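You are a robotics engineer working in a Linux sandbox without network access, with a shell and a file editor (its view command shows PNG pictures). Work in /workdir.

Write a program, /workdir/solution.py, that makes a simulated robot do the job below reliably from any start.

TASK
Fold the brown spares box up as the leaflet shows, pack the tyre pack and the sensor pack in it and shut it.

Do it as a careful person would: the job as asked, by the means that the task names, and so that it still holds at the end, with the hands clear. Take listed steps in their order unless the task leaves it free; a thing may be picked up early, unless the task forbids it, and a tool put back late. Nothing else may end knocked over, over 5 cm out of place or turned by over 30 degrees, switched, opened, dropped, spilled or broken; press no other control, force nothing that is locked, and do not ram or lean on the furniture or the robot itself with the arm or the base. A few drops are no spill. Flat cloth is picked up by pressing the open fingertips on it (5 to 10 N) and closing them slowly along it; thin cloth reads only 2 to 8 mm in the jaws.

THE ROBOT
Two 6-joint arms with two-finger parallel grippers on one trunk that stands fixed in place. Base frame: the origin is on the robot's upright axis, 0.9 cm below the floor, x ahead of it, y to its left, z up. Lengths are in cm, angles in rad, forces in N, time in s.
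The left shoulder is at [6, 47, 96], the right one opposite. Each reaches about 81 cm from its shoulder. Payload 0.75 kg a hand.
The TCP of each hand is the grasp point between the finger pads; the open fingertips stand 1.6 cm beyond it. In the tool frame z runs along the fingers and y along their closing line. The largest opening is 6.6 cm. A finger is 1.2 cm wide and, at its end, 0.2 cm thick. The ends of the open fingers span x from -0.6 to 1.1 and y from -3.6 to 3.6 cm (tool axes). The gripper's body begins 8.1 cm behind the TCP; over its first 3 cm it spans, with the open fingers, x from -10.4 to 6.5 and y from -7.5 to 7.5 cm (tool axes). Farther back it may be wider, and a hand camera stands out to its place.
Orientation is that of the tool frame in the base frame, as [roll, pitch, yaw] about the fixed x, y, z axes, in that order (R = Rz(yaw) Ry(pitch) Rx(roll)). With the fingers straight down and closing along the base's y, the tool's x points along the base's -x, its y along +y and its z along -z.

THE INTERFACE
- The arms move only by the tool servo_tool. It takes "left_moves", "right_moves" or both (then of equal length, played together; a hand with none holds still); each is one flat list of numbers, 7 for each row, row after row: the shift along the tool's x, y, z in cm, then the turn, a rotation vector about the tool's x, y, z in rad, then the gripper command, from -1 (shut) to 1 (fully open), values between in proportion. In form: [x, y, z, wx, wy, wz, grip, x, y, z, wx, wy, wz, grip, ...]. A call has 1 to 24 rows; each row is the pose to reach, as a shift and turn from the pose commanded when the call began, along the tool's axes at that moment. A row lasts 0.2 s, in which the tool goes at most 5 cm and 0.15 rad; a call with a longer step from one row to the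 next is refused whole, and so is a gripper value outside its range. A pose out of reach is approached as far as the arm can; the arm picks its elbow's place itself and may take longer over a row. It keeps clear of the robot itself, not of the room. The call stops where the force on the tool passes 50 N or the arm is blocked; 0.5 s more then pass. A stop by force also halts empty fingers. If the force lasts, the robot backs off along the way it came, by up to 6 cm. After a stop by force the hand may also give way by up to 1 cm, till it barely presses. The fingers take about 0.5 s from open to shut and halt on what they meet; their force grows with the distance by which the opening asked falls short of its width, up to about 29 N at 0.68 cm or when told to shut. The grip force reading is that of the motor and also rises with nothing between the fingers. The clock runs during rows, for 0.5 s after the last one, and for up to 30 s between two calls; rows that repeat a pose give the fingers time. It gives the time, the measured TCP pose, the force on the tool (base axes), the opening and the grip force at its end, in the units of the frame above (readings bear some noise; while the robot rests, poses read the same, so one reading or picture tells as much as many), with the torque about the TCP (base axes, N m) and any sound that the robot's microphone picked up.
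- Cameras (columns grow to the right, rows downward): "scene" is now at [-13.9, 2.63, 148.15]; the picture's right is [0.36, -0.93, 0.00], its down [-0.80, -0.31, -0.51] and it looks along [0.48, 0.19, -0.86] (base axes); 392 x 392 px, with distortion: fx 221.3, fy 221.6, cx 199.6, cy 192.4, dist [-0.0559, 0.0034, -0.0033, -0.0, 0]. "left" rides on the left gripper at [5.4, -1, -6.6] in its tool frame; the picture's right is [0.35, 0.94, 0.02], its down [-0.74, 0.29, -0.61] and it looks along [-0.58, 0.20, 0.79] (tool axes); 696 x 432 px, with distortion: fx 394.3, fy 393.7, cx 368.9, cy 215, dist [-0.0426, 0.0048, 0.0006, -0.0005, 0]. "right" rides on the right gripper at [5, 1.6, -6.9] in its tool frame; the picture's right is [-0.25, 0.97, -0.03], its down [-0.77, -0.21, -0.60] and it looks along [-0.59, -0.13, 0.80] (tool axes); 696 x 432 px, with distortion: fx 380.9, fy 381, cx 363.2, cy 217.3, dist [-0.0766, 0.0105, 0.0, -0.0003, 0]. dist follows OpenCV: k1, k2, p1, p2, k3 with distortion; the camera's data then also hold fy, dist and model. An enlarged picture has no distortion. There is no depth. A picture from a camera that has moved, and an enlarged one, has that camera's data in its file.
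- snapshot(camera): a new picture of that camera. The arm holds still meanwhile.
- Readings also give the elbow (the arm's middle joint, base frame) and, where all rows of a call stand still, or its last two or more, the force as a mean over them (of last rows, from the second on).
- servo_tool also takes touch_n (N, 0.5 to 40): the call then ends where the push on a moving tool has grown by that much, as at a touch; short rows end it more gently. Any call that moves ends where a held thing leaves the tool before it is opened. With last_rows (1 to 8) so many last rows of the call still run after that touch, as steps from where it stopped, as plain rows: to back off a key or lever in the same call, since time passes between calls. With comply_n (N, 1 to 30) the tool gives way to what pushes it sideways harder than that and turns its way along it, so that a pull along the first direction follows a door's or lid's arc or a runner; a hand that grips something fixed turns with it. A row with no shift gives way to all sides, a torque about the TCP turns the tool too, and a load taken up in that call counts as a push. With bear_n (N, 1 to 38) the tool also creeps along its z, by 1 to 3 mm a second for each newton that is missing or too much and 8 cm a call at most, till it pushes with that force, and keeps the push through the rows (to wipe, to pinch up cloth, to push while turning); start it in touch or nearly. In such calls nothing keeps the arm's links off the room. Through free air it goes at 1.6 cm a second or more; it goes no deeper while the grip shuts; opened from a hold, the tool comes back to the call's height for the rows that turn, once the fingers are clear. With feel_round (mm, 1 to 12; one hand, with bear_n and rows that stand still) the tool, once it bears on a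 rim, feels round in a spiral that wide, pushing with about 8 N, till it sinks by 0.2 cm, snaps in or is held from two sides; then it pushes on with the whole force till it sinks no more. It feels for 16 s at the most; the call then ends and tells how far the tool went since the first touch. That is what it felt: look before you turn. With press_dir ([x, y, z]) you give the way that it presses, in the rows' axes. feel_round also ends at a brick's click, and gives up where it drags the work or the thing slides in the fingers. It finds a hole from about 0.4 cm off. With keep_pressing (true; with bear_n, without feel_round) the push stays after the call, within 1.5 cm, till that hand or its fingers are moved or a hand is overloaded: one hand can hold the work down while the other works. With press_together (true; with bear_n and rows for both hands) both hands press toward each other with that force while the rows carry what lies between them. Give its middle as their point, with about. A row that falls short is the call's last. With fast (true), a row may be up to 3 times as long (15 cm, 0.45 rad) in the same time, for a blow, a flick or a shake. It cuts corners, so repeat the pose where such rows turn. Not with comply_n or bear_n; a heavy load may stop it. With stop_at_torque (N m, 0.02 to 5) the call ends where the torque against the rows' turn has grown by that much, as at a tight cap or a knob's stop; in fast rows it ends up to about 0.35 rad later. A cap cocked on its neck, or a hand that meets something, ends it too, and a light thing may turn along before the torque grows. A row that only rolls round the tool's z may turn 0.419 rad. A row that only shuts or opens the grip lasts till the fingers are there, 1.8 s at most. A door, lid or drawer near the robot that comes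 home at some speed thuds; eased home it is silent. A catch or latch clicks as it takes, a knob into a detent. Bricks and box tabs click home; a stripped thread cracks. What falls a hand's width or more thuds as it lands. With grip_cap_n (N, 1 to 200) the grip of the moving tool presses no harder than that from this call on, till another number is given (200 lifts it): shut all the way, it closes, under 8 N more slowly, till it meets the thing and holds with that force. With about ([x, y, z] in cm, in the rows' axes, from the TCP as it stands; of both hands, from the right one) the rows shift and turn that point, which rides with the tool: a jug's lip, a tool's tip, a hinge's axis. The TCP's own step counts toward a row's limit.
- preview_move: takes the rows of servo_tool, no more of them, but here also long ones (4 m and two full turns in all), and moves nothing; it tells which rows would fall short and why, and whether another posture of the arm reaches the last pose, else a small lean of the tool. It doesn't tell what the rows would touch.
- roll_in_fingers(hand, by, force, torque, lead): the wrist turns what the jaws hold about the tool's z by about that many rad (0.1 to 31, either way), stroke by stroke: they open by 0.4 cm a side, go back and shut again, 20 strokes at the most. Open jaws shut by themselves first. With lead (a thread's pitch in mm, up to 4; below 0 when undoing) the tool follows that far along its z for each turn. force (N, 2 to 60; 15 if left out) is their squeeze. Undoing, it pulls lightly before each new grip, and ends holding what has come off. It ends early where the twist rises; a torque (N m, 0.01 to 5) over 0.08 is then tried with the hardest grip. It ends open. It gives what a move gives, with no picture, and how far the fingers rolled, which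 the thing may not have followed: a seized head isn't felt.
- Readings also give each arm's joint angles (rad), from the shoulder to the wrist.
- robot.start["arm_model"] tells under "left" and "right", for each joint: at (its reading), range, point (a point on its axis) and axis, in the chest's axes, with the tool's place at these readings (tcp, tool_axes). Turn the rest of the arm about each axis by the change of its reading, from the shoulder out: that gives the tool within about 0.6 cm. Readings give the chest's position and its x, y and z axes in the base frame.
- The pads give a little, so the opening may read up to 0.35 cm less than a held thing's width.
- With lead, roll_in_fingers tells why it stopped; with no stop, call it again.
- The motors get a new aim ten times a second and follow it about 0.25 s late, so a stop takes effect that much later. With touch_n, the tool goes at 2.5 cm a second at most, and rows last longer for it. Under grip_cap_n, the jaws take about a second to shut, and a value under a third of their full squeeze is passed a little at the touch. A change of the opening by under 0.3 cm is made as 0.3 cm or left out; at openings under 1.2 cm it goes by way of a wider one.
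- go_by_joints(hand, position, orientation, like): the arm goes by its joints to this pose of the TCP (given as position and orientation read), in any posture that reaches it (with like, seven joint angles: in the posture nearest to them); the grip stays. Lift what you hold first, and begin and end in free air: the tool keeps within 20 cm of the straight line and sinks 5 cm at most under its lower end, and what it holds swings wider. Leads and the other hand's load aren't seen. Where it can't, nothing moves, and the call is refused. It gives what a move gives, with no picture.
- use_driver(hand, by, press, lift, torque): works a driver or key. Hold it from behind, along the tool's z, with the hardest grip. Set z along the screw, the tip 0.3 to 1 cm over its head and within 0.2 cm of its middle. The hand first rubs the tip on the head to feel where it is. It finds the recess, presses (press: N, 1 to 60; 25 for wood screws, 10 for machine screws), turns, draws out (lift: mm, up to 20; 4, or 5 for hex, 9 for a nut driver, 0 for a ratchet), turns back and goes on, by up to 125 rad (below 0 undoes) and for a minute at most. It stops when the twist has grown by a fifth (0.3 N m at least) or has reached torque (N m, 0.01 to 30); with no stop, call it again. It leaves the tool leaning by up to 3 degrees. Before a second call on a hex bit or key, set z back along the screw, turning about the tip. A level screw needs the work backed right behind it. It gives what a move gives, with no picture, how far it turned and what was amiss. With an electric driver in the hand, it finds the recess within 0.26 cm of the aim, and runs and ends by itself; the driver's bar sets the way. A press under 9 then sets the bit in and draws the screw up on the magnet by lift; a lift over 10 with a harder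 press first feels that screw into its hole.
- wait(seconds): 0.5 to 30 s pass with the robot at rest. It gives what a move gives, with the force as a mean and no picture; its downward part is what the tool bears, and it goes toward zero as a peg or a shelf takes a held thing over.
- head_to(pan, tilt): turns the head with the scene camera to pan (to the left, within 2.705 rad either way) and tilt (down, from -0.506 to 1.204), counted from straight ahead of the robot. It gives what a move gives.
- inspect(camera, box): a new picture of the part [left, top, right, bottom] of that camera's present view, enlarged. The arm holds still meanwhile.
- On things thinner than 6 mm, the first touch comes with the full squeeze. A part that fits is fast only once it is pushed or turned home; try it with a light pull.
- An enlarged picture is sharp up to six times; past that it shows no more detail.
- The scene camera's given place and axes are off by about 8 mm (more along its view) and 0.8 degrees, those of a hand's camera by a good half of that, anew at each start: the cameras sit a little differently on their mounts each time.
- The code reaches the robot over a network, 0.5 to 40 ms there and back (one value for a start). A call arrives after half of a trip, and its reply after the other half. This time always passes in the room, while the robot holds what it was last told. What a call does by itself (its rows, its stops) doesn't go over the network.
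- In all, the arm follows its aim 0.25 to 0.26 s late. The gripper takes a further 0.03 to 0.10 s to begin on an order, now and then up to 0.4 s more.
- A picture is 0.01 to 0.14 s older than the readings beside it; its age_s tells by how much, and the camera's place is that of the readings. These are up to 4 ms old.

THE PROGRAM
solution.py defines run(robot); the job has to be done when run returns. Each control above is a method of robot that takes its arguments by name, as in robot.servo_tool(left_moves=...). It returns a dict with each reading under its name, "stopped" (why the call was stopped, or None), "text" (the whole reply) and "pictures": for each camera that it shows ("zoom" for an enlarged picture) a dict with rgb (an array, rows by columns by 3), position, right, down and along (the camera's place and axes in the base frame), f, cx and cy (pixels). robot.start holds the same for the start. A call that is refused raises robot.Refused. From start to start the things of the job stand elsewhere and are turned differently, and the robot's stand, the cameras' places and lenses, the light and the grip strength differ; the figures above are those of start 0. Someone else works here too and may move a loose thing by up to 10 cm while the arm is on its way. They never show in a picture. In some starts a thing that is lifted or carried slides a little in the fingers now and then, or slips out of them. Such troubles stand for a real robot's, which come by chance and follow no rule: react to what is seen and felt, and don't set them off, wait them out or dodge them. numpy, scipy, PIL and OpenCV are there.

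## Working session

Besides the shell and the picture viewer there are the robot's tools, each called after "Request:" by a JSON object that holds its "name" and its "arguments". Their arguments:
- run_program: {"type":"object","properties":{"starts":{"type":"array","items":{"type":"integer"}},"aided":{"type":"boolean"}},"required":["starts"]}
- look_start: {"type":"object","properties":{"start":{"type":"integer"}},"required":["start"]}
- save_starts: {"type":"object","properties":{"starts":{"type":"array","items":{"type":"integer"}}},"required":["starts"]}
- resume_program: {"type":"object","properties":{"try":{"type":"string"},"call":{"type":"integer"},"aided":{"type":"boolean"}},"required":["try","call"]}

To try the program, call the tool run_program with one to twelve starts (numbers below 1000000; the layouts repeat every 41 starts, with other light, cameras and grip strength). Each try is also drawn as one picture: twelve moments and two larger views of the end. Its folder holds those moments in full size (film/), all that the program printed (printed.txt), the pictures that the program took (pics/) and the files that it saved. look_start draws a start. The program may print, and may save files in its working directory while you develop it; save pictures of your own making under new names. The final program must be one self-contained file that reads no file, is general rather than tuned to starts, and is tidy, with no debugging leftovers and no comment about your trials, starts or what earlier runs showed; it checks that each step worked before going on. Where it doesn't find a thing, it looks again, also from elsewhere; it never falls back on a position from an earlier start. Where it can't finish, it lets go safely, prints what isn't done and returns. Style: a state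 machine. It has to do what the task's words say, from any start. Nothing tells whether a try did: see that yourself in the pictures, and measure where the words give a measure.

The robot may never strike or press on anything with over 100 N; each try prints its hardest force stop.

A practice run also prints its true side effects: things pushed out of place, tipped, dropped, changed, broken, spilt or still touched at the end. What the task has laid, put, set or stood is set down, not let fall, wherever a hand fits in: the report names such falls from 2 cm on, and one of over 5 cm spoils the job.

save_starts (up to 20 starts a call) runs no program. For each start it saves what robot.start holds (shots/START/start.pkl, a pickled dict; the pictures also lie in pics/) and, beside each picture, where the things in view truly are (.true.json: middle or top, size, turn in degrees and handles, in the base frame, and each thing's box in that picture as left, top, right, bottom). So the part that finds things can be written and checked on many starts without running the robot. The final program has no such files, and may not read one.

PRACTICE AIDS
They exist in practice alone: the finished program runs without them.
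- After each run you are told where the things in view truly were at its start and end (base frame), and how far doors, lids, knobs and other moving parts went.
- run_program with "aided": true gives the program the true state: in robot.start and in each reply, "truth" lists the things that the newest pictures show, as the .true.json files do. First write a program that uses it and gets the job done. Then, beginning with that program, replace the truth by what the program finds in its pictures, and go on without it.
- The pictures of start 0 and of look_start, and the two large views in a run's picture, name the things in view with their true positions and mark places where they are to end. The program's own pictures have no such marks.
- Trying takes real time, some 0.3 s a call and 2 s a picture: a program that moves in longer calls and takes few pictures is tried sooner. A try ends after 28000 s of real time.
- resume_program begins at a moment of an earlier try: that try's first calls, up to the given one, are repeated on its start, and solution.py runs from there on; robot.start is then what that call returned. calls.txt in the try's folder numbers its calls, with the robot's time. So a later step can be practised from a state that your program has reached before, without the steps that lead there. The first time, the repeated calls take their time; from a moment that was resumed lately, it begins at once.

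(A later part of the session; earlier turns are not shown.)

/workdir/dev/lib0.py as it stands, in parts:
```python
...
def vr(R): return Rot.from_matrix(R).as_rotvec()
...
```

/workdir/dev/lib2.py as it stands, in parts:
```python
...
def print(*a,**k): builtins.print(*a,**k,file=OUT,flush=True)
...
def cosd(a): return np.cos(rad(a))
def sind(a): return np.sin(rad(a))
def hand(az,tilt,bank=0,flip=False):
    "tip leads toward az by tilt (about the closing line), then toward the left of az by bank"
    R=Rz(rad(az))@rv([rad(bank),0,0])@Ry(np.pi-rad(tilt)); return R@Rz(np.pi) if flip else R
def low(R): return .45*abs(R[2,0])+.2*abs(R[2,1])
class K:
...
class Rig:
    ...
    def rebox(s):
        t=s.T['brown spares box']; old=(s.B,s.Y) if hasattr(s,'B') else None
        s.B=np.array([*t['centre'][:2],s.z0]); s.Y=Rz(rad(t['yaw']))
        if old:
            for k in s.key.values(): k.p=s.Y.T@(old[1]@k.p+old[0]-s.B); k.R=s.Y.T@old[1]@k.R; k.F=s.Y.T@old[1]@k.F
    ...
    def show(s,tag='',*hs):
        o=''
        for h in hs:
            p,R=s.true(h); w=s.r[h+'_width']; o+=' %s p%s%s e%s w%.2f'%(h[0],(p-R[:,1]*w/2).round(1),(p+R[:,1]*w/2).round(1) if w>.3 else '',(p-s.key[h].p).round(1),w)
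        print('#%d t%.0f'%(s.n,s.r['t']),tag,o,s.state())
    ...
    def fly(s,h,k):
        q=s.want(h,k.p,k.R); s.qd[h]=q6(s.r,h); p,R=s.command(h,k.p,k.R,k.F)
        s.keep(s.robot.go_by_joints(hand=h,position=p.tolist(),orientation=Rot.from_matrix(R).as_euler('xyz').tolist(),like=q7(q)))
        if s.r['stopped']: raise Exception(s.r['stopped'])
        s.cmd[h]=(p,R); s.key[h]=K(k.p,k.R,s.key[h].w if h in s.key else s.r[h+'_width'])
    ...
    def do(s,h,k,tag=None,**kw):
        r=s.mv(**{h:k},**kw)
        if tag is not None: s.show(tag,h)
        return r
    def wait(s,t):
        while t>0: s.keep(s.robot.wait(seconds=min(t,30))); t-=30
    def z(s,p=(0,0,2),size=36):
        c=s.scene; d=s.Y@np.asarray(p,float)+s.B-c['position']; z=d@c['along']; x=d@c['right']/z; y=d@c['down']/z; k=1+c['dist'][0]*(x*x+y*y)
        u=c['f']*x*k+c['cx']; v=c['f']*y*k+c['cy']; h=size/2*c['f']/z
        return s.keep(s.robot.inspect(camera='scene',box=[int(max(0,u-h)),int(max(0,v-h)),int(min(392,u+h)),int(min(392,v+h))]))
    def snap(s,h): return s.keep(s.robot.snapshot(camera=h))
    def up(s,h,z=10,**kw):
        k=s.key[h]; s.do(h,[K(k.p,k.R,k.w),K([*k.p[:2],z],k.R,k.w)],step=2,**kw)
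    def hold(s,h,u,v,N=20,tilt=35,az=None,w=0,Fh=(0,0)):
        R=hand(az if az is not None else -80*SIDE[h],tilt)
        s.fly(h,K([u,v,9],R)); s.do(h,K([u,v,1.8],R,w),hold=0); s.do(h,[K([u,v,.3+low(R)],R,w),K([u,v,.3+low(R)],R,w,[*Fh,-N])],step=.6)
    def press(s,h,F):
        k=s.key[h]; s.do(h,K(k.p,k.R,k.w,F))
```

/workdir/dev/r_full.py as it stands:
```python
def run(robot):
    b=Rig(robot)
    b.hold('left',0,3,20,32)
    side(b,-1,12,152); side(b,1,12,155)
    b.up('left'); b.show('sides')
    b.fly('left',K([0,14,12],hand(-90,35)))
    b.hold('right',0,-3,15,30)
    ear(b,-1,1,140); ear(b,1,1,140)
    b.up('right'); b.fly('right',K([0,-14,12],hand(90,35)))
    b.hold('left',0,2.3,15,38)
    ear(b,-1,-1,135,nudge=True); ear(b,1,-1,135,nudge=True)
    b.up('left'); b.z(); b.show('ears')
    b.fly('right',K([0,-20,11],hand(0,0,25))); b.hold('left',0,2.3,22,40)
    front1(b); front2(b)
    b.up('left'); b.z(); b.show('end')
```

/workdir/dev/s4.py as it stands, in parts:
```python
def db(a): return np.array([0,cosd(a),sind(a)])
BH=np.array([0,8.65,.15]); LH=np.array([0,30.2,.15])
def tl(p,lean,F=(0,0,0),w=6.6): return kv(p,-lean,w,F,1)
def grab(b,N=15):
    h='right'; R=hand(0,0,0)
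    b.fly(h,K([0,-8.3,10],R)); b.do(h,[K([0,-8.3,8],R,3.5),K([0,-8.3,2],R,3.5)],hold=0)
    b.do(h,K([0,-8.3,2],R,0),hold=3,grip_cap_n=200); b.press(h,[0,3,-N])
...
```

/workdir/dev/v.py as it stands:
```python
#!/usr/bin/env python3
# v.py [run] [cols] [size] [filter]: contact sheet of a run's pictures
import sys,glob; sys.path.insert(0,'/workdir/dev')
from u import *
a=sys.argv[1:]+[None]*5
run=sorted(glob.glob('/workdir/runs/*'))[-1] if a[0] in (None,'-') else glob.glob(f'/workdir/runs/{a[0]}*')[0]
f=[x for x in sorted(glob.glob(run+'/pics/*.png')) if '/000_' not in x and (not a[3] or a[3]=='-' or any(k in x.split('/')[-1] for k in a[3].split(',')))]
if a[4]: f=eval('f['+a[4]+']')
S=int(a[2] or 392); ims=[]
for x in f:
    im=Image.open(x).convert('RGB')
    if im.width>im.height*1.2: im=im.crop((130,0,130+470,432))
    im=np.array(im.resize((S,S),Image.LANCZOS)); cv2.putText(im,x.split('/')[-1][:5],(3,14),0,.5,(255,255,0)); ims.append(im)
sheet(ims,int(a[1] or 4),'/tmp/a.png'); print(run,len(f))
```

View /workdir/start0/pics/000_scene.png

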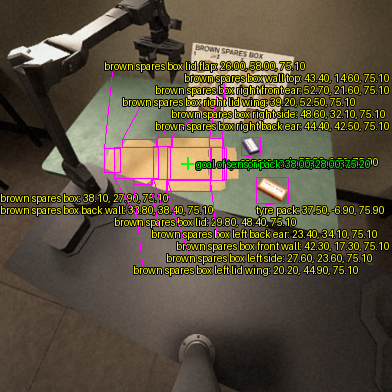

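```bash
cd /workdir; ls runs/041_start18 runs/041_start18/pics runs/038_start18/pics pics runs/002_start0| head -80; dev/o2; dev/v.py 041 4 392
```

```text
pics:

runs/002_start0:
calls.txt
film.png
printed.txt
solution.py

runs/038_start18/pics:
150_zoom.json
150_zoom.png
151_scene.json
151_scene.png

runs/041_start18:
calls.txt
film
film.png
out.txt
pics
printed.txt
solution.py

runs/041_start18/pics:
174_scene.json
174_scene.png
188_zoom.json
188_zoom.png
190_zoom.json
190_zoom.png
#10 t302 push  l p[-0.3 28.2  0.9][-0.4 34.7 -0. ] e[-0.4  0.2 -0.1] w6.60 |box [-0.  -0.1  0.1] 0 0
#11 t304 22  l p[-0.  26.1 10.3][-0.1 32.6  9.5] e[-0.1  0.8 -0.1] w6.60 BW=3 LID=22 FL=6 |box [-0.  -0.1  0.1] 0 0
#12 t307 46  l p[-0.1 19.6 18.9][-0.1 26.1 18. ] e[-0.1  0.1 -0.2] w6.60 BW=10 LID=43 FL=6 |box [-0.  -0.1  0.1] 0 0
#13 t309 70  l p[-0.3 10.7 24. ][-0.3 17.2 23.1] e[-0.3  0.  -0.5] w6.60 LID=10 FL=1 |box [-0.  -0.1  0.1] 0 0
#15 t314 under  l p[ 1.1 32.8  3.3] e[ 1.1  1.9 -0. ] w0.00 FL=40 |box [ 0.5 -0.8  0.1] -1 0
/workdir/runs/041_start18 3
```

View /tmp/a.png

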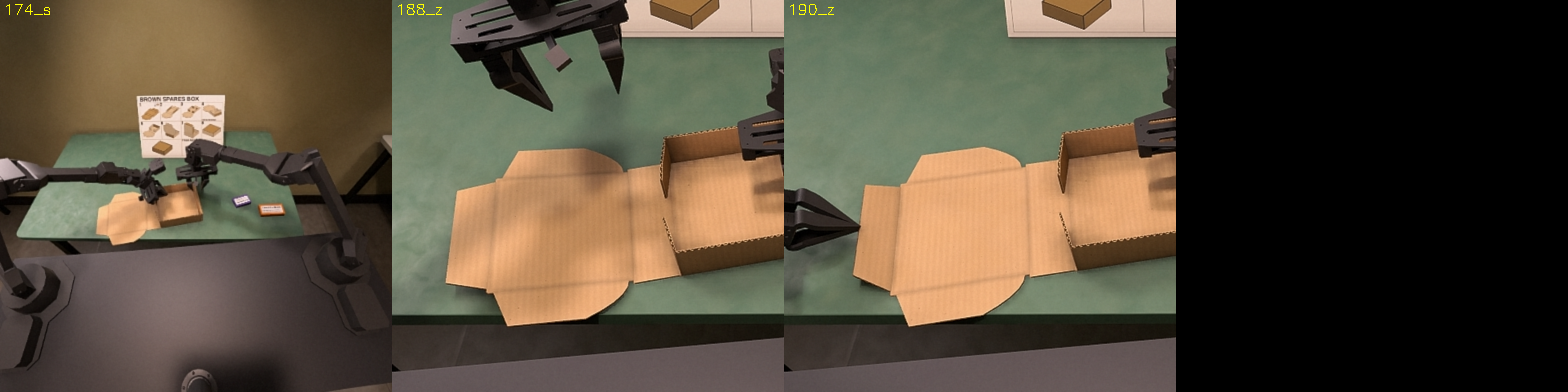

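```bash
cd /workdir/dev; cat > s5.py <<'E'
def pack(b,name,v):
    h='right'; t=b.T[name]; p=b.Y.T@(np.array(t['centre'])-b.B); a=(t['yaw']-np.degrees(vr(b.Y)[2])+30)%180-30
    R=hand(a,0); b.fly(h,K([*p[:2],10],R)); b.do(h,[K([*p[:2],8],R,6.6),K([*p[:2],.4],R,6.6)])
    b.do(h,K([*p[:2],.4],R,0),'grip',hold=6,grip_cap_n=6)
    R2=hand(90,0); w=b.r['right_width']
    b.do(h,[K([*p[:2],8],R,0),K([v,0,8],R2,0),K([v,0,.8],R2,0)],'in',step=2.5)
    b.do(h,[K([v,0,.8],R2,w+1)]*3+[K([v,0,10],R2,w+1)],'out',grip_cap_n=200)
def drag(b,d):
    h='right'; R=hand(0,0,0)
    b.fly(h,K([0,-8.3,10],R)); b.do(h,[K([0,-8.3,8],R,3),K([0,-8.3,3],R,3)],hold=0)
    b.do(h,K([0,-8.3,3],R,0),hold=3,grip_cap_n=200)
    q=np.array([0,-8.3,3])+d; b.do(h,K(q,R,0),'drag'); b.do(h,[K(q,R,3)]*3+[K(q+[0,0,8],R,3)]); b.z(); b.rebox()
def wing(b,s,hold=8,top=160):
    h='left'; R=hand(-90,30,-5*s); V=24.5; fs=s*np.sign(R[0,1]); H=8.2; W=4.42; E=H+W
    def k(r,z,F=(0,0,0)): return K([s*r,V,z+low(R)],R,6.6,[-s*F[0],0,F[2]],fs)
    def edge(a,N): return k(H+W*cosd(a),.12+W*sind(a),[N*cosd(a),0,2.5-.6*N*sind(a)])
    def face(a,T=5,r=3.2): return k(H+r*cosd(a)+.15*sind(a),.25+r*sind(a)-.15*cosd(a),[T*sind(a),0,T*cosd(a)])
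    b.press('right',[2*s,0,-23])
    b.fly(h,k(E+.5,9)); b.do(h,k(E+.5,1),hold=0); b.do(h,[k(E+.4,.2),k(E,.12)],'edge',step=.3)
    b.do(h,[k(E,.12,F) for F in ([2,0,0],[4,0,-6],[8,0,-6],[11,0,-3],[11,0,-3])],'push')
    b.do(h,[edge(a,11) for a in range(5,56,5)],'arc')
    b.do(h,[k(E,4.5),k(E+1,4),k(E+.7,.5),k(E-.1,.5)],'under',step=1)
    b.press('right',[1*s,0,-18])
    b.do(h,[face(a,3.5+3*(a>130)) for a in np.linspace(15,top,20)],'fold')
    b.wait(hold); b.show('held')
    b.do(h,[face(a,3) for a in np.linspace(top,95,5)]+[k(11,5.5),k(12,9)],'free')
def flap(b,hold=8,top=170):
    h='left'; H=30.2; W=4.3; E=H+W; L=8
    def edge(a,N): return tl([0,H+W*cosd(a),.12+W*sind(a)],L,[0,-N*cosd(a),2.5-.6*N*sind(a)])
    def face(a,T=5,r=3.1): return tl([0,H+r*cosd(a)+.15*sind(a),.25+r*sind(a)-.15*cosd(a)],L+max(0,a-60)*.15,[0,-T*sind(a),T*cosd(a)],np.interp(a,[90,150],[6.6,0]))
    b.press('right',[0,2,-23])
    b.fly(h,tl([0,E+.5,9],L)); b.do(h,tl([0,E+.5,1.2],L),hold=0); b.do(h,[tl([0,E+.4,.1],L),tl([0,E+.4,.1],L,[0,0,-4])],step=.3)
    b.do(h,[tl([0,E,.1],L,F) for F in ([0,-3,-4],[0,-7,-5],[0,-11,-3],[0,-11,-2])],'push')
    b.do(h,[edge(a,11) for a in range(5,56,5)],'arc')
    b.do(h,[tl([0,E,4.5],L),tl([0,E+1,4],L),tl([0,E+.7,.5],L),tl([0,E-.1,.5],L)],'under',step=1)
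    b.press('right',[0,1,-18])
    b.do(h,[face(a,3.5+3*(a>130)) for a in np.linspace(15,top,20)],'fold')
    b.wait(hold); b.show('held'); b.z((0,16,6),44)
    b.do(h,[tl([0,H-2.5,3],24,w=0),tl([0,H,5.5],24,w=0),tl([0,H+2,9],24,w=0)],'free')
E
cat > r.py <<'E'
def run(robot):
    b=Rig(robot); b.fly('left',K([0,20,13],hand(-60,10))); b.z((0,-20,0),50)
    pack(b,'sensor pack',3.4); pack(b,'tyre pack',-3.2); drag(b,[-2,-18,0])
    b.hold('right',0,17,20,30)
    wing(b,-1); wing(b,1); b.z((0,16,6),44); flap(b); b.up('right'); b.z((0,16,6),44); b.show('end')
E
./mk s4.py s5.py r.py
```

```text
(no output)
```

Request:
{"name": "resume_program", "arguments": {"try": "038_start18", "call": 135, "aided": true}}

```text
start 18: the program crashed; ended at 301 s after 6 calls; force stops 0; side effects: none; picture: runs/042_start18/film.png
truly, at the start (base frame, cm): brown spares box middle [39.9, 3.4, 74.7], turned 6.0 degrees; tyre pack middle [34.4, -36.0, 75.5], turned -93.0 degrees; brown spares box inside top [39.8, 3.5, 74.9], turned 6.0 degrees; sensor pack middle [40.4, -24.4, 75.4], turned 104.0 degrees; brown spares box back wall middle [38.7, 14.6, 74.7], turned to -0.0 degrees (shut 90.0, open 0.0); brown spares box left side middle [28.6, 2.2, 74.7], turned to 0.0 degrees (shut 90.0, open 0.0); brown spares box left back ear middle [27.5, 13.4, 74.7], turned to 0.0 degrees (shut 90.0, open 0.0); brown spares box right side middle [51.1, 4.5, 74.7], turned to -0.0 degrees (shut 90.0, open 0.0); brown spares box front wall middle [41.0, -7.9, 74.7], turned to -0.0 degrees (shut 90.0, open 0.0); brown spares box left front ear middle [29.8, -9.0, 74.7], turned to -0.0 degrees (shut 90.0, open 0.0); brown spares box right back ear middle [49.9,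 15.7, 74.7], turned to 0.0 degrees (shut 90.0, open 0.0); brown spares box lid middle [37.6, 25.4, 74.7], turned to 0.0 degrees (shut 90.0, open 0.0); brown spares box left lid wing middle [27.4, 24.7, 74.7], turned to 0.0 degrees (shut 90.0, open 0.0); brown spares box wall top middle [41.3, -10.9, 74.7], turned to -0.0 degrees (shut 90.0, open 0.0); brown spares box inner wall middle [41.6, -13.8, 74.7], turned to -0.0 degrees (shut 90.0, open 0.0); brown spares box right front ear middle [52.2, -6.7, 74.7], turned to -0.0 degrees (shut 90.0, open 0.0)
truly, at the end (base frame, cm): brown spares box middle [40.2, 3.1, 74.7], turned 6.0 degrees; tyre pack middle [34.4, -36.0, 75.5], turned -93.0 degrees; brown spares box inside top [40.2, 3.3, 74.9], turned 6.0 degrees; sensor pack middle [43.4, -32.0, 75.4], turned 103.0 degrees; brown spares box lid middle [37.8, 25.1, 74.7], turned to 0.0 degrees (shut 90.0, open 0.0); brown spares box back wall middle [39.0, 14.4, 74.7], turned to -0.0 degrees (shut 90.0, open 0.0); brown spares box right back ear middle [45.0, 12.5, 77.4], turned to 80.3 degrees (shut 90.0, open 0.0); brown spares box left lid wing middle [27.6, 24.4, 74.7], turned to 0.0 degrees (shut 90.0, open 0.0); brown spares box right lid wing middle [48.0, 26.6, 74.7], turned to 0.0 degrees (shut 90.0, open 0.0); brown spares box front wall middle [41.1, -5.5, 77.4], turned to 89.5 degrees (shut 90.0, open 0.0); brown spares box lid flap middle [36.7, 35.4, 74.7], turned to 0.0 degrees (shut 90.0, open 0.0); brown spares box left front ear middle [35.4, -5.8, 77.4], turned to 89.6 degrees (shut 90.0, open 0.0); brown spares box wall top middle [41.1, -5.2, 80.1], turned to 82.0 degrees (shut 90.0, open 0.0); brown spares box inner wall middle [41.0, -4.8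, 77.5], turned to 97.1 degrees (shut 90.0, open 0.0); brown spares box right front ear middle [46.8, -4.5, 77.4], turned to 89.6 degrees (shut 90.0, open 0.0); brown spares box left side middle [31.6, 2.2, 77.4], turned to 89.7 degrees (shut 90.0, open 0.0)
truly, parts that move: brown spares box back wall turns from 90 (shut) to 0 (open) degrees: -0 at the start, -0 to -0 on the way, -0 at the end; brown spares box left side turns from 90 (shut) to 0 (open) degrees: 0 at the start, 0 to 89.7 on the way, 89.7 at the end; brown spares box left back ear turns from 90 (shut) to 0 (open) degrees: 0 at the start, 0 to 0 on the way, 0 at the end; brown spares box right side turns from 90 (shut) to 0 (open) degrees: -0 at the start, -0 to 89.5 on the way, 89.5 at the end; brown spares box front wall turns from 90 (shut) to 0 (open) degrees: -0 at the start, -0 to 89.5 on the way, 89.5 at the end; brown spares box left front ear turns from 90 (shut) to 0 (open) degrees: -0 at the start, -0 to 89.6 on the way, 89.6 at the end; brown spares box right back ear turns from 90 (shut) to 0 (open) degrees: 0 at the start, 0 to 80.3 on the way, 80.3 at the end; brown spares box lid turns from 90 (shut) to 0 (open) degrees: 0 at the start, 0 to 0 on the way, 0 at the end
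Traceback (most recent call last):
  File "solution.py", line 283, in run
    pack(b,'sensor pack',3.4); pack(b,'tyre pack',-3.2); drag(b,[-2,-18,0])
    ~~~~^^^^^^^^^^^^^^^^^^^^^
  File "solution.py", line 247, in pack
    b.do(h,[K([*p[:2],8],R,0),K([v,0,8],R2,0),K([v,0,.8],R2,0)],'in',step=2.5)
    ~~~~^^^^^^^^^^^^^^^^^^^^^^^^^^^^^^^^^^^^^^^^^^^^^^^^^^^^^^^^^^^^^^^^^^^^^^
  File "solution.py", line 189, in do
    r=s.mv(**{h:k},**kw)
  File "solution.py", line 168, in mv
    rows[h].append((*s.command(h,a.p+(b.p-a.p)*t,a.R@rv(d*t),a.F+(b.F-a.F)*t,(b.F-a.F)/m if still else None),a.w+(b.w-a.w)*t))
                     ~~~~~~~~~^^^^^^^^^^^^^^^^^^^^^^^^^^^^^^^^^^^^^^^^^^^^^^^^^^^^^^^^^^^^^^^^^^^^^^^^^^^^^^
  File "solution.py", line 150, in command
    q=s.want(h,p,R); p,R,pt,ax=fk(h,q,True); J=np.array([np.cross(ax[j],p+R@TIP-pt[j])/100 for j in range(6)])
  File "solution.py", line 145, in want
    if q is None: raise Exception(f'unreachable {h} {p}')
                  ^^^^^^^^^^^^^^^^^^^^^^^^^^^^^^^^^^^^^^^
Exception: unreachable right [ 2.89 -2.28  8.  ]
```

```bash
cd /workdir; dev/o2; dev/v.py - 3 450
```

```text
#6 t301 grip  r p[ -2.6 -27.6   0.3] e[ 0.  -0.3 -0.1] w0.00 |box [0.  0.  0.1] 0 0
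/workdir/runs/042_start18 2
```

View /tmp/a.png

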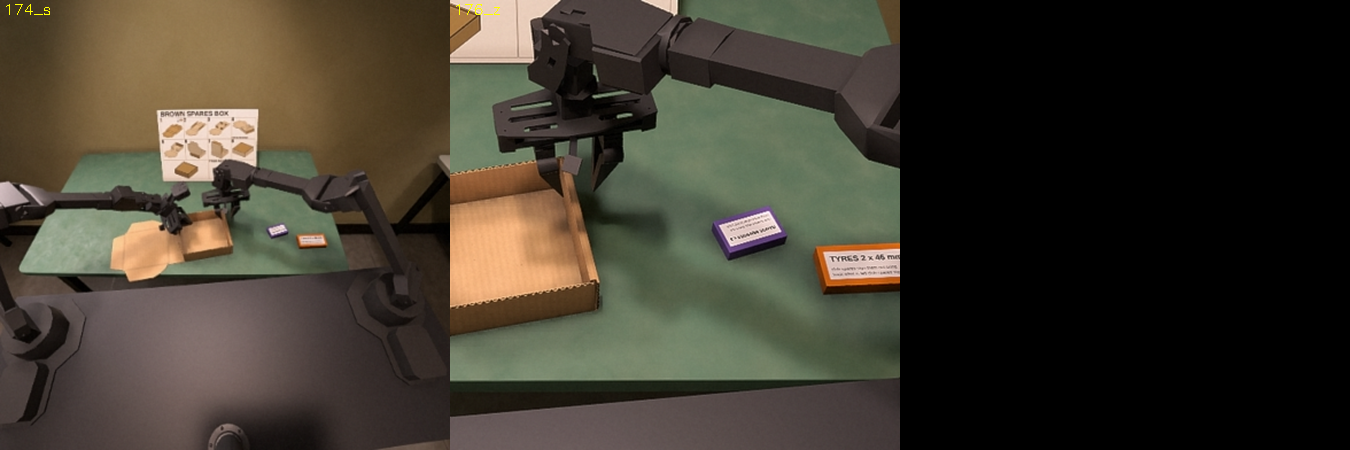

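```bash
cd /workdir/dev; python3 - <<'E'
s=open('s5.py').read()
a=s.index('def pack'); c=s.index('def drag')
s=s[:a]+'''def pack(b,name,v):
    h='right'
    for i in range(2):
        t=b.T[name]; p=b.Y.T@(np.array(t['centre'])-b.B); a=(t['yaw']-np.degrees(vr(b.Y)[2])+30)%180-30
        R=hand(a,22); b.fly(h,K([*p[:2],9],R)); b.do(h,K([*p[:2],4],R,6.6)); b.snap(h)
    b.do(h,K([*p[:2],.5],R,6.6))
    b.do(h,K([*p[:2],.5],R,0),'grip',hold=6,grip_cap_n=6)
    R2=hand(90,22); w=b.r['right_width']
    b.do(h,[K([*p[:2],8],R,0),K([v,0,8],R2,0),K([v,0,.9],R2,0)],'in',step=2.5)
    b.do(h,[K([v,0,.9],R2,w+1)]*3+[K([v,0,10],R2,w+1)],'out',grip_cap_n=200)
'''+s[c:]
open('s5.py','w').write(s)
E
cat >> lib2.py <<'E'
def run(robot):
    import traceback
    try: main(robot)
    except Exception as e: print(traceback.format_exc(limit=3)[-700:])
E
sed -i 's/def run/def main/' r.py r_full.py
./mk s4.py s5.py r.py
```

```text
(no output)
```

Request:
{"name": "resume_program", "arguments": {"try": "038_start18", "call": 135, "aided": true}}

```text
start 18: the program ran to its end; ended at 408 s after 56 calls; force stops 0; side effects: spares box lid is still touched; picture: runs/043_start18/film.png
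truly, at the start (base frame, cm): brown spares box middle [39.9, 3.4, 74.7], turned 6.0 degrees; tyre pack middle [34.4, -36.0, 75.5], turned -93.0 degrees; brown spares box inside top [39.8, 3.5, 74.9], turned 6.0 degrees; sensor pack middle [40.4, -24.4, 75.4], turned 104.0 degrees; brown spares box back wall middle [38.7, 14.6, 74.7], turned to -0.0 degrees (shut 90.0, open 0.0); brown spares box left side middle [28.6, 2.2, 74.7], turned to 0.0 degrees (shut 90.0, open 0.0); brown spares box left back ear middle [27.5, 13.4, 74.7], turned to 0.0 degrees (shut 90.0, open 0.0); brown spares box right side middle [51.1, 4.5, 74.7], turned to -0.0 degrees (shut 90.0, open 0.0); brown spares box front wall middle [41.0, -7.9, 74.7], turned to -0.0 degrees (shut 90.0, open 0.0); brown spares box left front ear middle [29.8, -9.0, 74.7], turned to -0.0 degrees (shut 90.0, open 0.0); brown spares box right back ear middle [49.9, 15.7, 74.7], turned to 0.0 degrees (shut 90.0, open 0.0); brown spares box lid middle [37.6, 25.4, 74.7], turned to 0.0 degrees (shut 90.0, open 0.0); brown spares box left lid wing middle [27.4, 24.7, 74.7], turned to 0.0 degrees (shut 90.0, open 0.0); brown spares box wall top middle [41.3, -10.9, 74.7], turned to -0.0 degrees (shut 90.0, open 0.0); brown spares box inner wall middle [41.6, -13.8, 74.7], turned to -0.0 degrees (shut 90.0, open 0.0); brown spares box right front ear middle [52.2, -6.7, 74.7], turned to -0.0 degrees (shut 90.0, open 0.0)
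truly, at the end (base frame, cm): brown spares box middle [40.0, -14.5, 74.7], turned 8.0 degrees; tyre pack middle [37.0, -15.0, 75.8], turned -82.0 degrees; brown spares box inside top [40.0, -14.4, 74.9], turned 8.0 degrees; sensor pack middle [43.6, -16.1, 75.7], turned 100.0 degrees; brown spares box back wall middle [38.5, -3.3, 74.7], turned to -0.0 degrees (shut 90.0, open 0.0); brown spares box lid middle [37.1, 7.4, 74.7], turned to 0.1 degrees (shut 90.0, open 0.0); brown spares box right lid wing middle [44.7, 8.8, 76.7], turned to 102.1 degrees (shut 90.0, open 0.0); brown spares box left back ear middle [33.1, -6.5, 77.4], turned to 78.9 degrees (shut 90.0, open 0.0); brown spares box left lid wing middle [29.1, 6.7, 76.8], turned to 96.2 degrees (shut 90.0, open 0.0); brown spares box lid flap middle [35.7, 17.6, 74.7], turned to 0.0 degrees (shut 90.0, open 0.0); brown spares box left side middle [31.5, -15.7, 77.4], turned to 89.7 degrees (shut 90.0, open 0.0); brown spares box right side middle [48.6, -13.4, 77.4], turned to 89.4 degrees (shut 90.0, open 0.0); brown spares box inner wall middle [41.1, -22.4, 77.5], turned to 96.8 degrees (shut 90.0, open 0.0); brown spares box wall top middle [41.2, -22.8, 80.1], turned to 82.3 degrees (shut 90.0, open 0.0); brown spares box front wall middle [41.2, -23.1, 77.4], turned to 89.5 degrees (shut 90.0, open 0.0); brown spares box left front ear middle [35.5, -23.6, 77.4], turned to 89.6 degrees (shut 90.0, open 0.0)
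truly, parts that move: brown spares box back wall turns from 90 (shut) to 0 (open) degrees: -0 at the start, -0.6 to -0 on the way, -0 at the end; brown spares box left side turns from 90 (shut) to 0 (open) degrees: 0 at the start, 0 to 89.7 on the way, 89.7 at the end; brown spares box left back ear turns from 90 (shut) to 0 (open) degrees: 0 at the start, 0 to 78.9 on the way, 78.9 at the end; brown spares box right side turns from 90 (shut) to 0 (open) degrees: -0 at the start, -0 to 89.5 on the way, 89.4 at the end; brown spares box front wall turns from 90 (shut) to 0 (open) degrees: -0 at the start, -0 to 89.6 on the way, 89.5 at the end; brown spares box left front ear turns from 90 (shut) to 0 (open) degrees: -0 at the start, -0 to 89.6 on the way, 89.6 at the end; brown spares box right back ear turns from 90 (shut) to 0 (open) degrees: 0 at the start, 0 to 80.3 on the way, 80.3 at the end; brown spares box lid turns from 90 (shut) to 0 (open) degrees: 0 at the start, 0 to 0.2 on the way, 0.1 at the end
```

```bash
cd /workdir; dev/o2; dev/v.py - 3 450 zoom 1:
```

```text
#11 t302 grip  r p[  0.9 -33.    0.5][ -3.5 -33.5   0.5] e[-0.2 -0.  -0. ] w4.46 |box [0.  0.  0.1] 0 0
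#12 t307 in  r p[5.5 0.2 1.2][1.  0.2 1.2] e[-0.2  0.2  0.3] w4.46 |box [0.  0.  0.1] 0 0
#13 t310 out  r p[5.8 0.1 9.6][0.3 0.1 9.7] e[-0.4  0.1 -0.3] w5.45 |box [0.  0.  0.1] 0 0
#21 t321 grip  r p[ -7.6 -38.6   0.3][-12.6 -37.8   0.3] e[-0.2  0.1 -0.2] w5.08 |box [0.  0.  0.1] 0 0
#22 t326 in  r p[-0.5  0.1  1.2][-5.6  0.1  1.2] e[0.2 0.1 0.3] w5.08 |box [0.  0.  0.1] 0 0
#23 t329 out  r p[-0.2 -0.1  9.8][-6.3 -0.1  9.8] e[-0.  -0.1 -0.2] w6.07 |box [-0.2  0.   0.1] 0 0
#27 t338 drag  r p[ -1.8 -26.3   3.2][ -1.8 -25.4   3.2] e[0.2 0.5 0.2] w0.82 BW=-1 |box [ -2.2 -17.5   0.2] 0 0
#36 t352 edge  l p[-12.8  24.6   0.4][-6.3 24.6  0.9] e[-0.2  0.1  0. ] w6.60 |box [0.  0.  0.1] 0 0
#37 t354 push  l p[-12.7  24.6   0.2][-6.1 24.7  0.8] e[-0.1  0.2 -0.2] w6.60 |box [-0.1 -0.1  0.1] 0 0
#38 t356 arc  l p[-11.   24.6   3.7][-4.5 24.6  4.2] e[-0.3  0.1 -0.3] w6.60 LW=50 |box [-0.1 -0.1  0.1] 0 0
#39 t359 under  l p[-12.6  24.5   0.7][-6.  24.5  1.3] e[-0.1  0.  -0.1] w6.60 LW=22 |box [-0.1 -0.1  0.1] 0 0
#41 t365 fold  l p[-5.  24.5  1.6][ 1.5 24.5  2.2] e[ 0.2  0.  -0.1] w6.60 LW=161 |box [-0.1 -0.1  0.1] 0 0
#42 t373 held  LW=162 |box [-0.1 -0.1  0.1] 0 0
#43 t376 free  l p[-12.   24.4   9.2][-5.4 24.4  9.8] e[-0.  -0.1  0. ] w6.60 LW=96 |box [-0.1 -0.1  0.1] 0 0
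#47 t382 edge  l p[ 6.2 24.5  1.2][12.8 24.5  0.7] e[0.1 0.  0.3] w6.60 LW=96 |box [-0.1 -0.1  0.1] 0 0
#48 t384 push  l p[ 6.2 24.7  1.1][12.7 24.6  0.5] e[0.1 0.1 0.1] w6.60 LW=96 |box [-0.1 -0.1  0.1] 0 0
#49 t387 arc  l p[ 1.4 23.6  3.7][ 8.  23.3  2.9] e[-2.8 -1.1 -1. ] w6.60 RW=13 LW=96 |box [-0.  -0.2  0.1] 0 0
#50 t390 under  l p[ 5.9 24.4  1.3][12.5 24.4  0.7] e[-0.  -0.1  0. ] w6.60 RW=13 LW=96 |box [-0.  -0.2  0.1] 0 0
#52 t395 fold  l p[-1.9 24.5  1.7][ 4.6 24.3  1.2] e[-0.6 -0.1 -0.6] w6.60 RW=170 LW=96 |box [ 0.2 -0.   0.1] 2 0
#53 t404 held  RW=171 LW=96 |box [ 0.2 -0.   0.1] 2 0
#54 t407 free  l p[ 5.2 24.5  9.6][11.8 24.5  9. ] e[-0.2 -0.  -0.2] w6.60 RW=102 LW=96 |box [ 0.2 -0.   0.1] 2 0
Traceback (most recent call last):
  File "solution.py", line 208, in run
    try: main(robot)
         ~~~~^^^^^^^
  File "solution.py", line 292, in main
    wing(b,-1); wing(b,1); b.z((0,16,6),44); flap(b); b.up('right'); b.z((0,16,6),44); b.show('end')
                                             ~~~~^^^
  File "solution.py", line 280, in flap
    b.fly(h,tl([0,E+.5,9],L)); b.do(h,tl([0,E+.5,1.2],L),hold=0); b.do(h,[tl([0,E+.4,.1],L),tl([0,E+.4,.1],L,[0,0,-4])],step=.3)
            ~~^^^^^^^^^^^^^^
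NameError: name 'kv' is not defined. Did you mean: 'rv'?

/workdir/runs/043_start18 2
```

View /tmp/a.png

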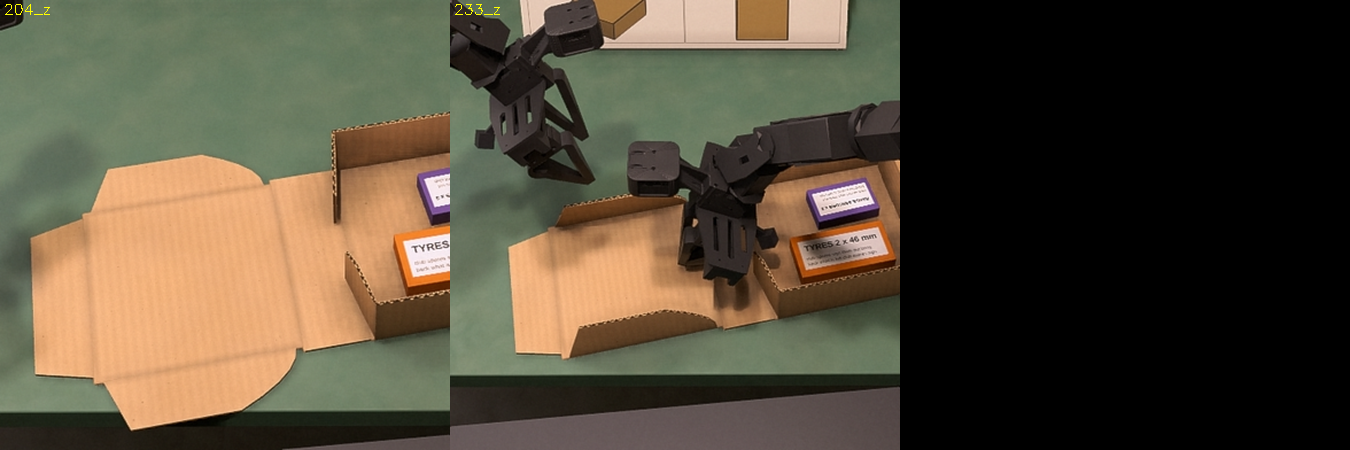

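```bash
cd /workdir/dev; cat > s6.py <<'E'
def lp(a,L,l,d=0,u=0): return BH+5.3*db(a)+l*db(a+L)+d*db(a+L+90)+[u,0,0]
def raise_lid(b):
    h='left'
    def at(a,w,back=0):
        R=hand(-90,42-a*.8); return K(lp(a,0,10,1.8,-8.1)-back*R[:,2],R,w)
    b.fly(h,at(0,4,8)); b.do(h,[at(0,4,6),at(0,4)],'in'); b.do(h,at(0,0),'grip',hold=3,grip_cap_n=10)
    b.do(h,[at(a,0) for a in np.linspace(6,56,10)],'lift',step=2); b.wait(3)
    b.do(h,[at(a,0) for a in np.linspace(50,25,4)],'lower',step=2)
    b.do(h,[at(25,2.5)]*3+[at(25,2.5,5)],'free',grip_cap_n=200)
def shut(b):
    h='left'; l=10
    b.do(h,[K([0,36,13],hand(-90,40)),K([0,33,1.2],hand(-90,42)),K([0,28,1.2],hand(-90,42))],'under',step=2.5)
    b.do(h,[K(lp(a,0,r,-.4),hand(-90,t)) for a,r,t in ((10,13.5,54),(18,13,68),(26,12,75),(36,11,80),(46,l,80),(56,l,80),(66,l,80),(76,l,80),(86,l,80))],'up',step=2,turn=.12)
    def on(L,a=91): return K(lp(a,L,l,-.3),hand(-90,np.interp(L,[0,90],[80,48])))
    b.do(h,[on(L) for L in (0,10,20,30)],'30'); b.wait(5); b.z((0,3,8),36)
    k=b.key['right']; b.do('right',[K(k.p,k.R,0),K(k.p,k.R,3),K(k.p,k.R,3),K([0,-8.3,7],k.R,3),K([0,-13,7],hand(90,35),0),K([0,-11,2],hand(90,40),0),K([0,-9.2,2],hand(90,40),0)],'stop')
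    for L in (40,50,60,68,72,76,80,85,90): b.do(h,on(L),str(L))
    b.z((0,3,4),30); b.press(h,[0,0,-8]); b.show('pressed',h); b.wait(5); b.up(h,16); b.wait(3); b.z((0,3,4),30); b.show('end')
E
cat > r.py <<'E'
def main(robot):
    b=Rig(robot); b.fly('left',K([0,30,13],hand(-60,10))); b.fly('right',K([0,17,3],hand(80,30)))
    b.hold('right',0,16,20,30)
    flap(b); b.up('right'); b.z((0,16,6),44); b.rebox(); grab(b,10); raise_lid(b); b.z((0,16,6),44); shut(b)
E
./mk s3.py s4.py s5.py s6.py r.py; tail -3 ../runs/043_start18/calls.txt | cut -c1-200
```

```text
189 406.7 s servo_tool
190 406.7 s inspect
191 407.7 s servo_tool
```

```bash
cd /workdir/dev; sed -i "s/b.fly('right',K(\[0,17,3\],hand(80,30)))/b.fly('right',K([0,17,9],hand(80,30)))/" r.py; ./mk s3.py s4.py s5.py s6.py r.py
```

```text
(no output)
```

Request:
{"name": "resume_program", "arguments": {"try": "043_start18", "call": 190, "aided": true}}

```text
start 18: the program ran to its end; ended at 517 s after 54 calls; force stops 0; side effects: spares box front is still touched; spares box flap is still touched; picture: runs/044_start18/film.png
truly, at the start (base frame, cm): brown spares box middle [39.9, 3.4, 74.7], turned 6.0 degrees; tyre pack middle [34.4, -36.0, 75.5], turned -93.0 degrees; brown spares box inside top [39.8, 3.5, 74.9], turned 6.0 degrees; sensor pack middle [40.4, -24.4, 75.4], turned 104.0 degrees; brown spares box back wall middle [38.7, 14.6, 74.7], turned to -0.0 degrees (shut 90.0, open 0.0); brown spares box left side middle [28.6, 2.2, 74.7], turned to 0.0 degrees (shut 90.0, open 0.0); brown spares box left back ear middle [27.5, 13.4, 74.7], turned to 0.0 degrees (shut 90.0, open 0.0); brown spares box right side middle [51.1, 4.5, 74.7], turned to -0.0 degrees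 (shut 90.0, open 0.0); brown spares box front wall middle [41.0, -7.9, 74.7], turned to -0.0 degrees (shut 90.0, open 0.0); brown spares box left front ear middle [29.8, -9.0, 74.7], turned to -0.0 degrees (shut 90.0, open 0.0); brown spares box right back ear middle [49.9, 15.7, 74.7], turned to 0.0 degrees (shut 90.0, open 0.0); brown spares box lid middle [37.6, 25.4, 74.7], turned to 0.0 degrees (shut 90.0, open 0.0); brown spares box left lid wing middle [27.4, 24.7, 74.7], turned to 0.0 degrees (shut 90.0, open 0.0); brown spares box wall top middle [41.3, -10.9, 74.7], turned to -0.0 degrees (shut 90.0, open 0.0); brown spares box inner wall middle [41.6, -13.8, 74.7], turned to -0.0 degrees (shut 90.0, open 0.0); brown spares box right front ear middle [52.2, -6.7, 74.7], turned to -0.0 degrees (shut 90.0, open 0.0)
truly, at the end (base frame, cm): brown spares box middle [39.7, -15.0, 74.7], turned 4.0 degrees; tyre pack middle [36.8, -17.2, 75.8], turned -77.0 degrees; brown spares box inside top [39.6, -14.8, 74.9], turned 4.0 degrees; sensor pack middle [43.1, -17.0, 75.7], turned 96.0 degrees; brown spares box front wall middle [40.2, -23.7, 77.4], turned to 89.5 degrees (shut 90.0, open 0.0); brown spares box inner wall middle [40.2, -22.9, 77.5], turned to 95.5 degrees (shut 90.0, open 0.0); brown spares box lid flap middle [39.5, -12.7, 91.0], turned to 80.6 degrees (shut 90.0, open 0.0); brown spares box wall top middle [40.2, -23.3, 80.1], turned to 83.6 degrees (shut 90.0, open 0.0); brown spares box right front ear middle [45.9, -22.9, 77.4], turned to 89.9 degrees (shut 90.0, open 0.0); brown spares box left front ear middle [34.4, -23.7, 77.4], turned to 89.9 degrees (shut 90.0, open 0.0); brown spares box lid middle [39.1, -6.4, 84.9], turned to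 84.0 degrees (shut 90.0, open 0.0); brown spares box left lid wing middle [31.5, -8.8, 84.1], turned to 103.0 degrees (shut 90.0, open 0.0); brown spares box right side middle [48.3, -14.4, 77.4], turned to 88.8 degrees (shut 90.0, open 0.0); brown spares box left side middle [31.0, -15.5, 77.4], turned to 88.7 degrees (shut 90.0, open 0.0); brown spares box left back ear middle [32.6, -9.2, 77.4], turned to 136.3 degrees (shut 90.0, open 0.0); brown spares box back wall middle [39.0, -4.2, 76.3], turned to 37.7 degrees (shut 90.0, open 0.0)
truly, parts that move: brown spares box back wall turns from 90 (shut) to 0 (open) degrees: -0 at the start, -0.6 to 66.1 on the way, 37.7 at the end; brown spares box left side turns from 90 (shut) to 0 (open) degrees: 0 at the start, 0 to 89.7 on the way, 88.7 at the end; brown spares box left back ear turns from 90 (shut) to 0 (open) degrees: 0 at the start, 0 to 159.3 on the way, 136.3 at the end; brown spares box right side turns from 90 (shut) to 0 (open) degrees: -0 at the start, -0 to 89.5 on the way, 88.8 at the end; brown spares box front wall turns from 90 (shut) to 0 (open) degrees: -0 at the start, -0 to 90.5 on the way, 89.5 at the end; brown spares box left front ear turns from 90 (shut) to 0 (open) degrees: -0 at the start, -0 to 90 on the way, 89.9 at the end; brown spares box right back ear turns from 90 (shut) to 0 (open) degrees: 0 at the start, 0 to 80.6 on the way, 80.6 at the end; brown spares box lid turns from 90 (shut) to 0 (open) degrees: 0 at the start, 0 to 108.7 on the way, 84 at the end
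```

```bash
cd /workdir; dev/o2; dev/v.py - 3 450 zoom
```

```text
#11 t422 push  l p[-0.1 28.   0.9][-0.1 34.6 -0. ] e[-0.1  0.1 -0.1] w6.60 RW=103 LW=98 |box [-0.  -0.1  0.1] 0 0
#12 t425 arc  l p[-0.  26.2  4.7][-0.  32.7  3.7] e[-0.   0.   0.1] w6.60 RW=103 LW=98 FL=56 |box [-0.  -0.1  0.1] 0 0
#13 t428 under  l p[-0.1 27.9  1.4][-0.  34.4  0.5] e[-0.1 -0.  -0. ] w6.60 RW=103 LW=98 FL=25 |box [-0.  -0.1  0.1] 0 0
#15 t433 fold  l p[-0.4 26.9  0.7] e[-0.4 -0.3 -0.2] w0.00 RW=103 LW=98 FL=171 |box [-0.  -0.1  0.1] 0 0
#16 t442 held  RW=103 LW=98 FL=172 |box [-0.  -0.1  0.1] 0 0
#18 t444 free  l p[-0.2 32.2  8.9] e[-0.2 -0.  -0.1] w0.00 RW=103 LW=98 FL=103 |box [-0.  -0.1  0.1] 0 0
#26 t457 in  l p[-10.2  24.    2. ][-6.2 24.   2. ] e[-0.1  0.1  0. ] w3.96 RW=103 LW=98 FL=103 |box [0.  0.  0.1] 0 0
#27 t461 grip  l p[-8.3 24.   2. ] e[-0.1  0.   0. ] w0.23 RW=103 LW=92 FL=103 |box [-0.  -0.1  0.1] 0 0
#28 t464 lift  l p[-8.7 16.8 12.9] e[-0.5  1.1 -0.9] w0.26 BW=24 LID=29 LW=91 FL=103 |box [-0.1 -0.3  0.5] 1 3
#30 t469 lower  l p[-8.6 21.3  8.3] e[-0.4 -0.4  0.1] w0.23 LID=13 RW=103 LW=91 FL=103 |box [-0.  -0.2  0.2] 1 0
#31 t472 free  l p[-9.4 23.8 12.9][-6.9 23.8 12.9] e[-0.1  0.1 -0. ] w2.54 LID=7 RW=103 LW=91 FL=103 |box [-0.  -0.2  0.1] 1 0
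#33 t475 under  l p[-0.2 28.1  1.1] e[-0.2  0.1 -0.1] w0.00 LID=9 RW=103 LW=91 FL=103 |box [-0.  -0.2  0.1] 1 0
#34 t479 up  l p[ 0.1 10.4 15.3] e[ 0.1  0.3 -0. ] w0.00 BW=29 LID=73 RW=102 LW=91 FL=103 |box [-0.  -0.2  0.3] 1 2
#35 t481 30  l p[ 0.2  3.8 14.6] e[0.2 0.1 0.5] w0.00 BW=52 LID=77 RW=106 LW=106 FL=103 |box [-0.  -0.2  0.2] 1 1
#39 t495 stop  r p[ 0.2 -9.9  1.9] e[ 0.2 -0.7 -0.1] w0.00 BW=53 LID=76 RW=109 LW=107 FL=65 |box [-0.4 -0.7  0.2] -3 0
#40 t496 40  l p[ 0.2  2.3 14.1] e[0.2 0.1 0.9] w0.00 BW=58 LID=76 RW=112 LW=110 FL=65 |box [-0.3 -0.7  0.1] -3 0
#41 t498 50  l p[ 0.1  1.  12.5] e[0.1 0.  0.5] w0.00 BW=58 LID=86 RW=119 LW=114 FL=65 |box [-0.3 -0.5  0.1] -3 0
#42 t499 60  l p[ 0.  -0.1 11. ] e[ 0.  -0.   0.4] w0.00 BW=60 LID=92 RW=118 LW=114 FL=65 |box [-0.3 -0.5  0.1] -3 0
#43 t500 68  l p[ 0.1 -0.7  9.9] e[ 0.1 -0.   0.6] w0.00 BW=62 LID=97 RW=118 LW=112 FL=65 |box [-0.3 -0.5  0.1] -3 0
#44 t500 72  l p[-0.  -1.   9.4] e[-0.  -0.1  0.7] w0.00 BW=62 LID=100 RW=118 LW=109 FL=65 |box [-0.3 -0.5  0.1] -3 0
#45 t501 76  l p[-0.  -1.3  8.7] e[-0.  -0.2  0.7] w0.00 BW=63 LID=103 RW=112 LW=105 FL=65 |box [-0.3 -0.5  0.1] -3 0
#46 t502 80  l p[ 0.  -1.4  8.2] e[ 0.  -0.2  0.8] w0.00 BW=63 LID=104 RW=109 LW=106 FL=65 |box [-0.3 -0.5  0.1] -3 0
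#47 t503 85  l p[-0.1 -1.7  7.7] e[-0.1 -0.3  1.3] w0.00 BW=64 LID=106 RW=110 LW=110 FL=65 |box [-0.3 -0.5  0.1] -3 0
#48 t504 90  l p[ 0.1 -1.9  7.6] e[ 0.1 -0.5  2. ] w0.00 BW=66 LID=105 RW=112 LW=111 FL=66 |box [-0.1 -0.6  0.1] -4 0
#50 t505 pressed  l p[ 0.2 -2.   7.5] e[ 0.2 -0.5  1.9] w0.00 BW=66 LID=105 RW=113 LW=113 FL=66 |box [-0.1 -0.6  0.1] -4 0
#54 t517 end  LID=84 RW=107 LW=103 FL=81 |box [-0.1 -0.3  0.1] -3 0
/workdir/runs/044_start18 7
```

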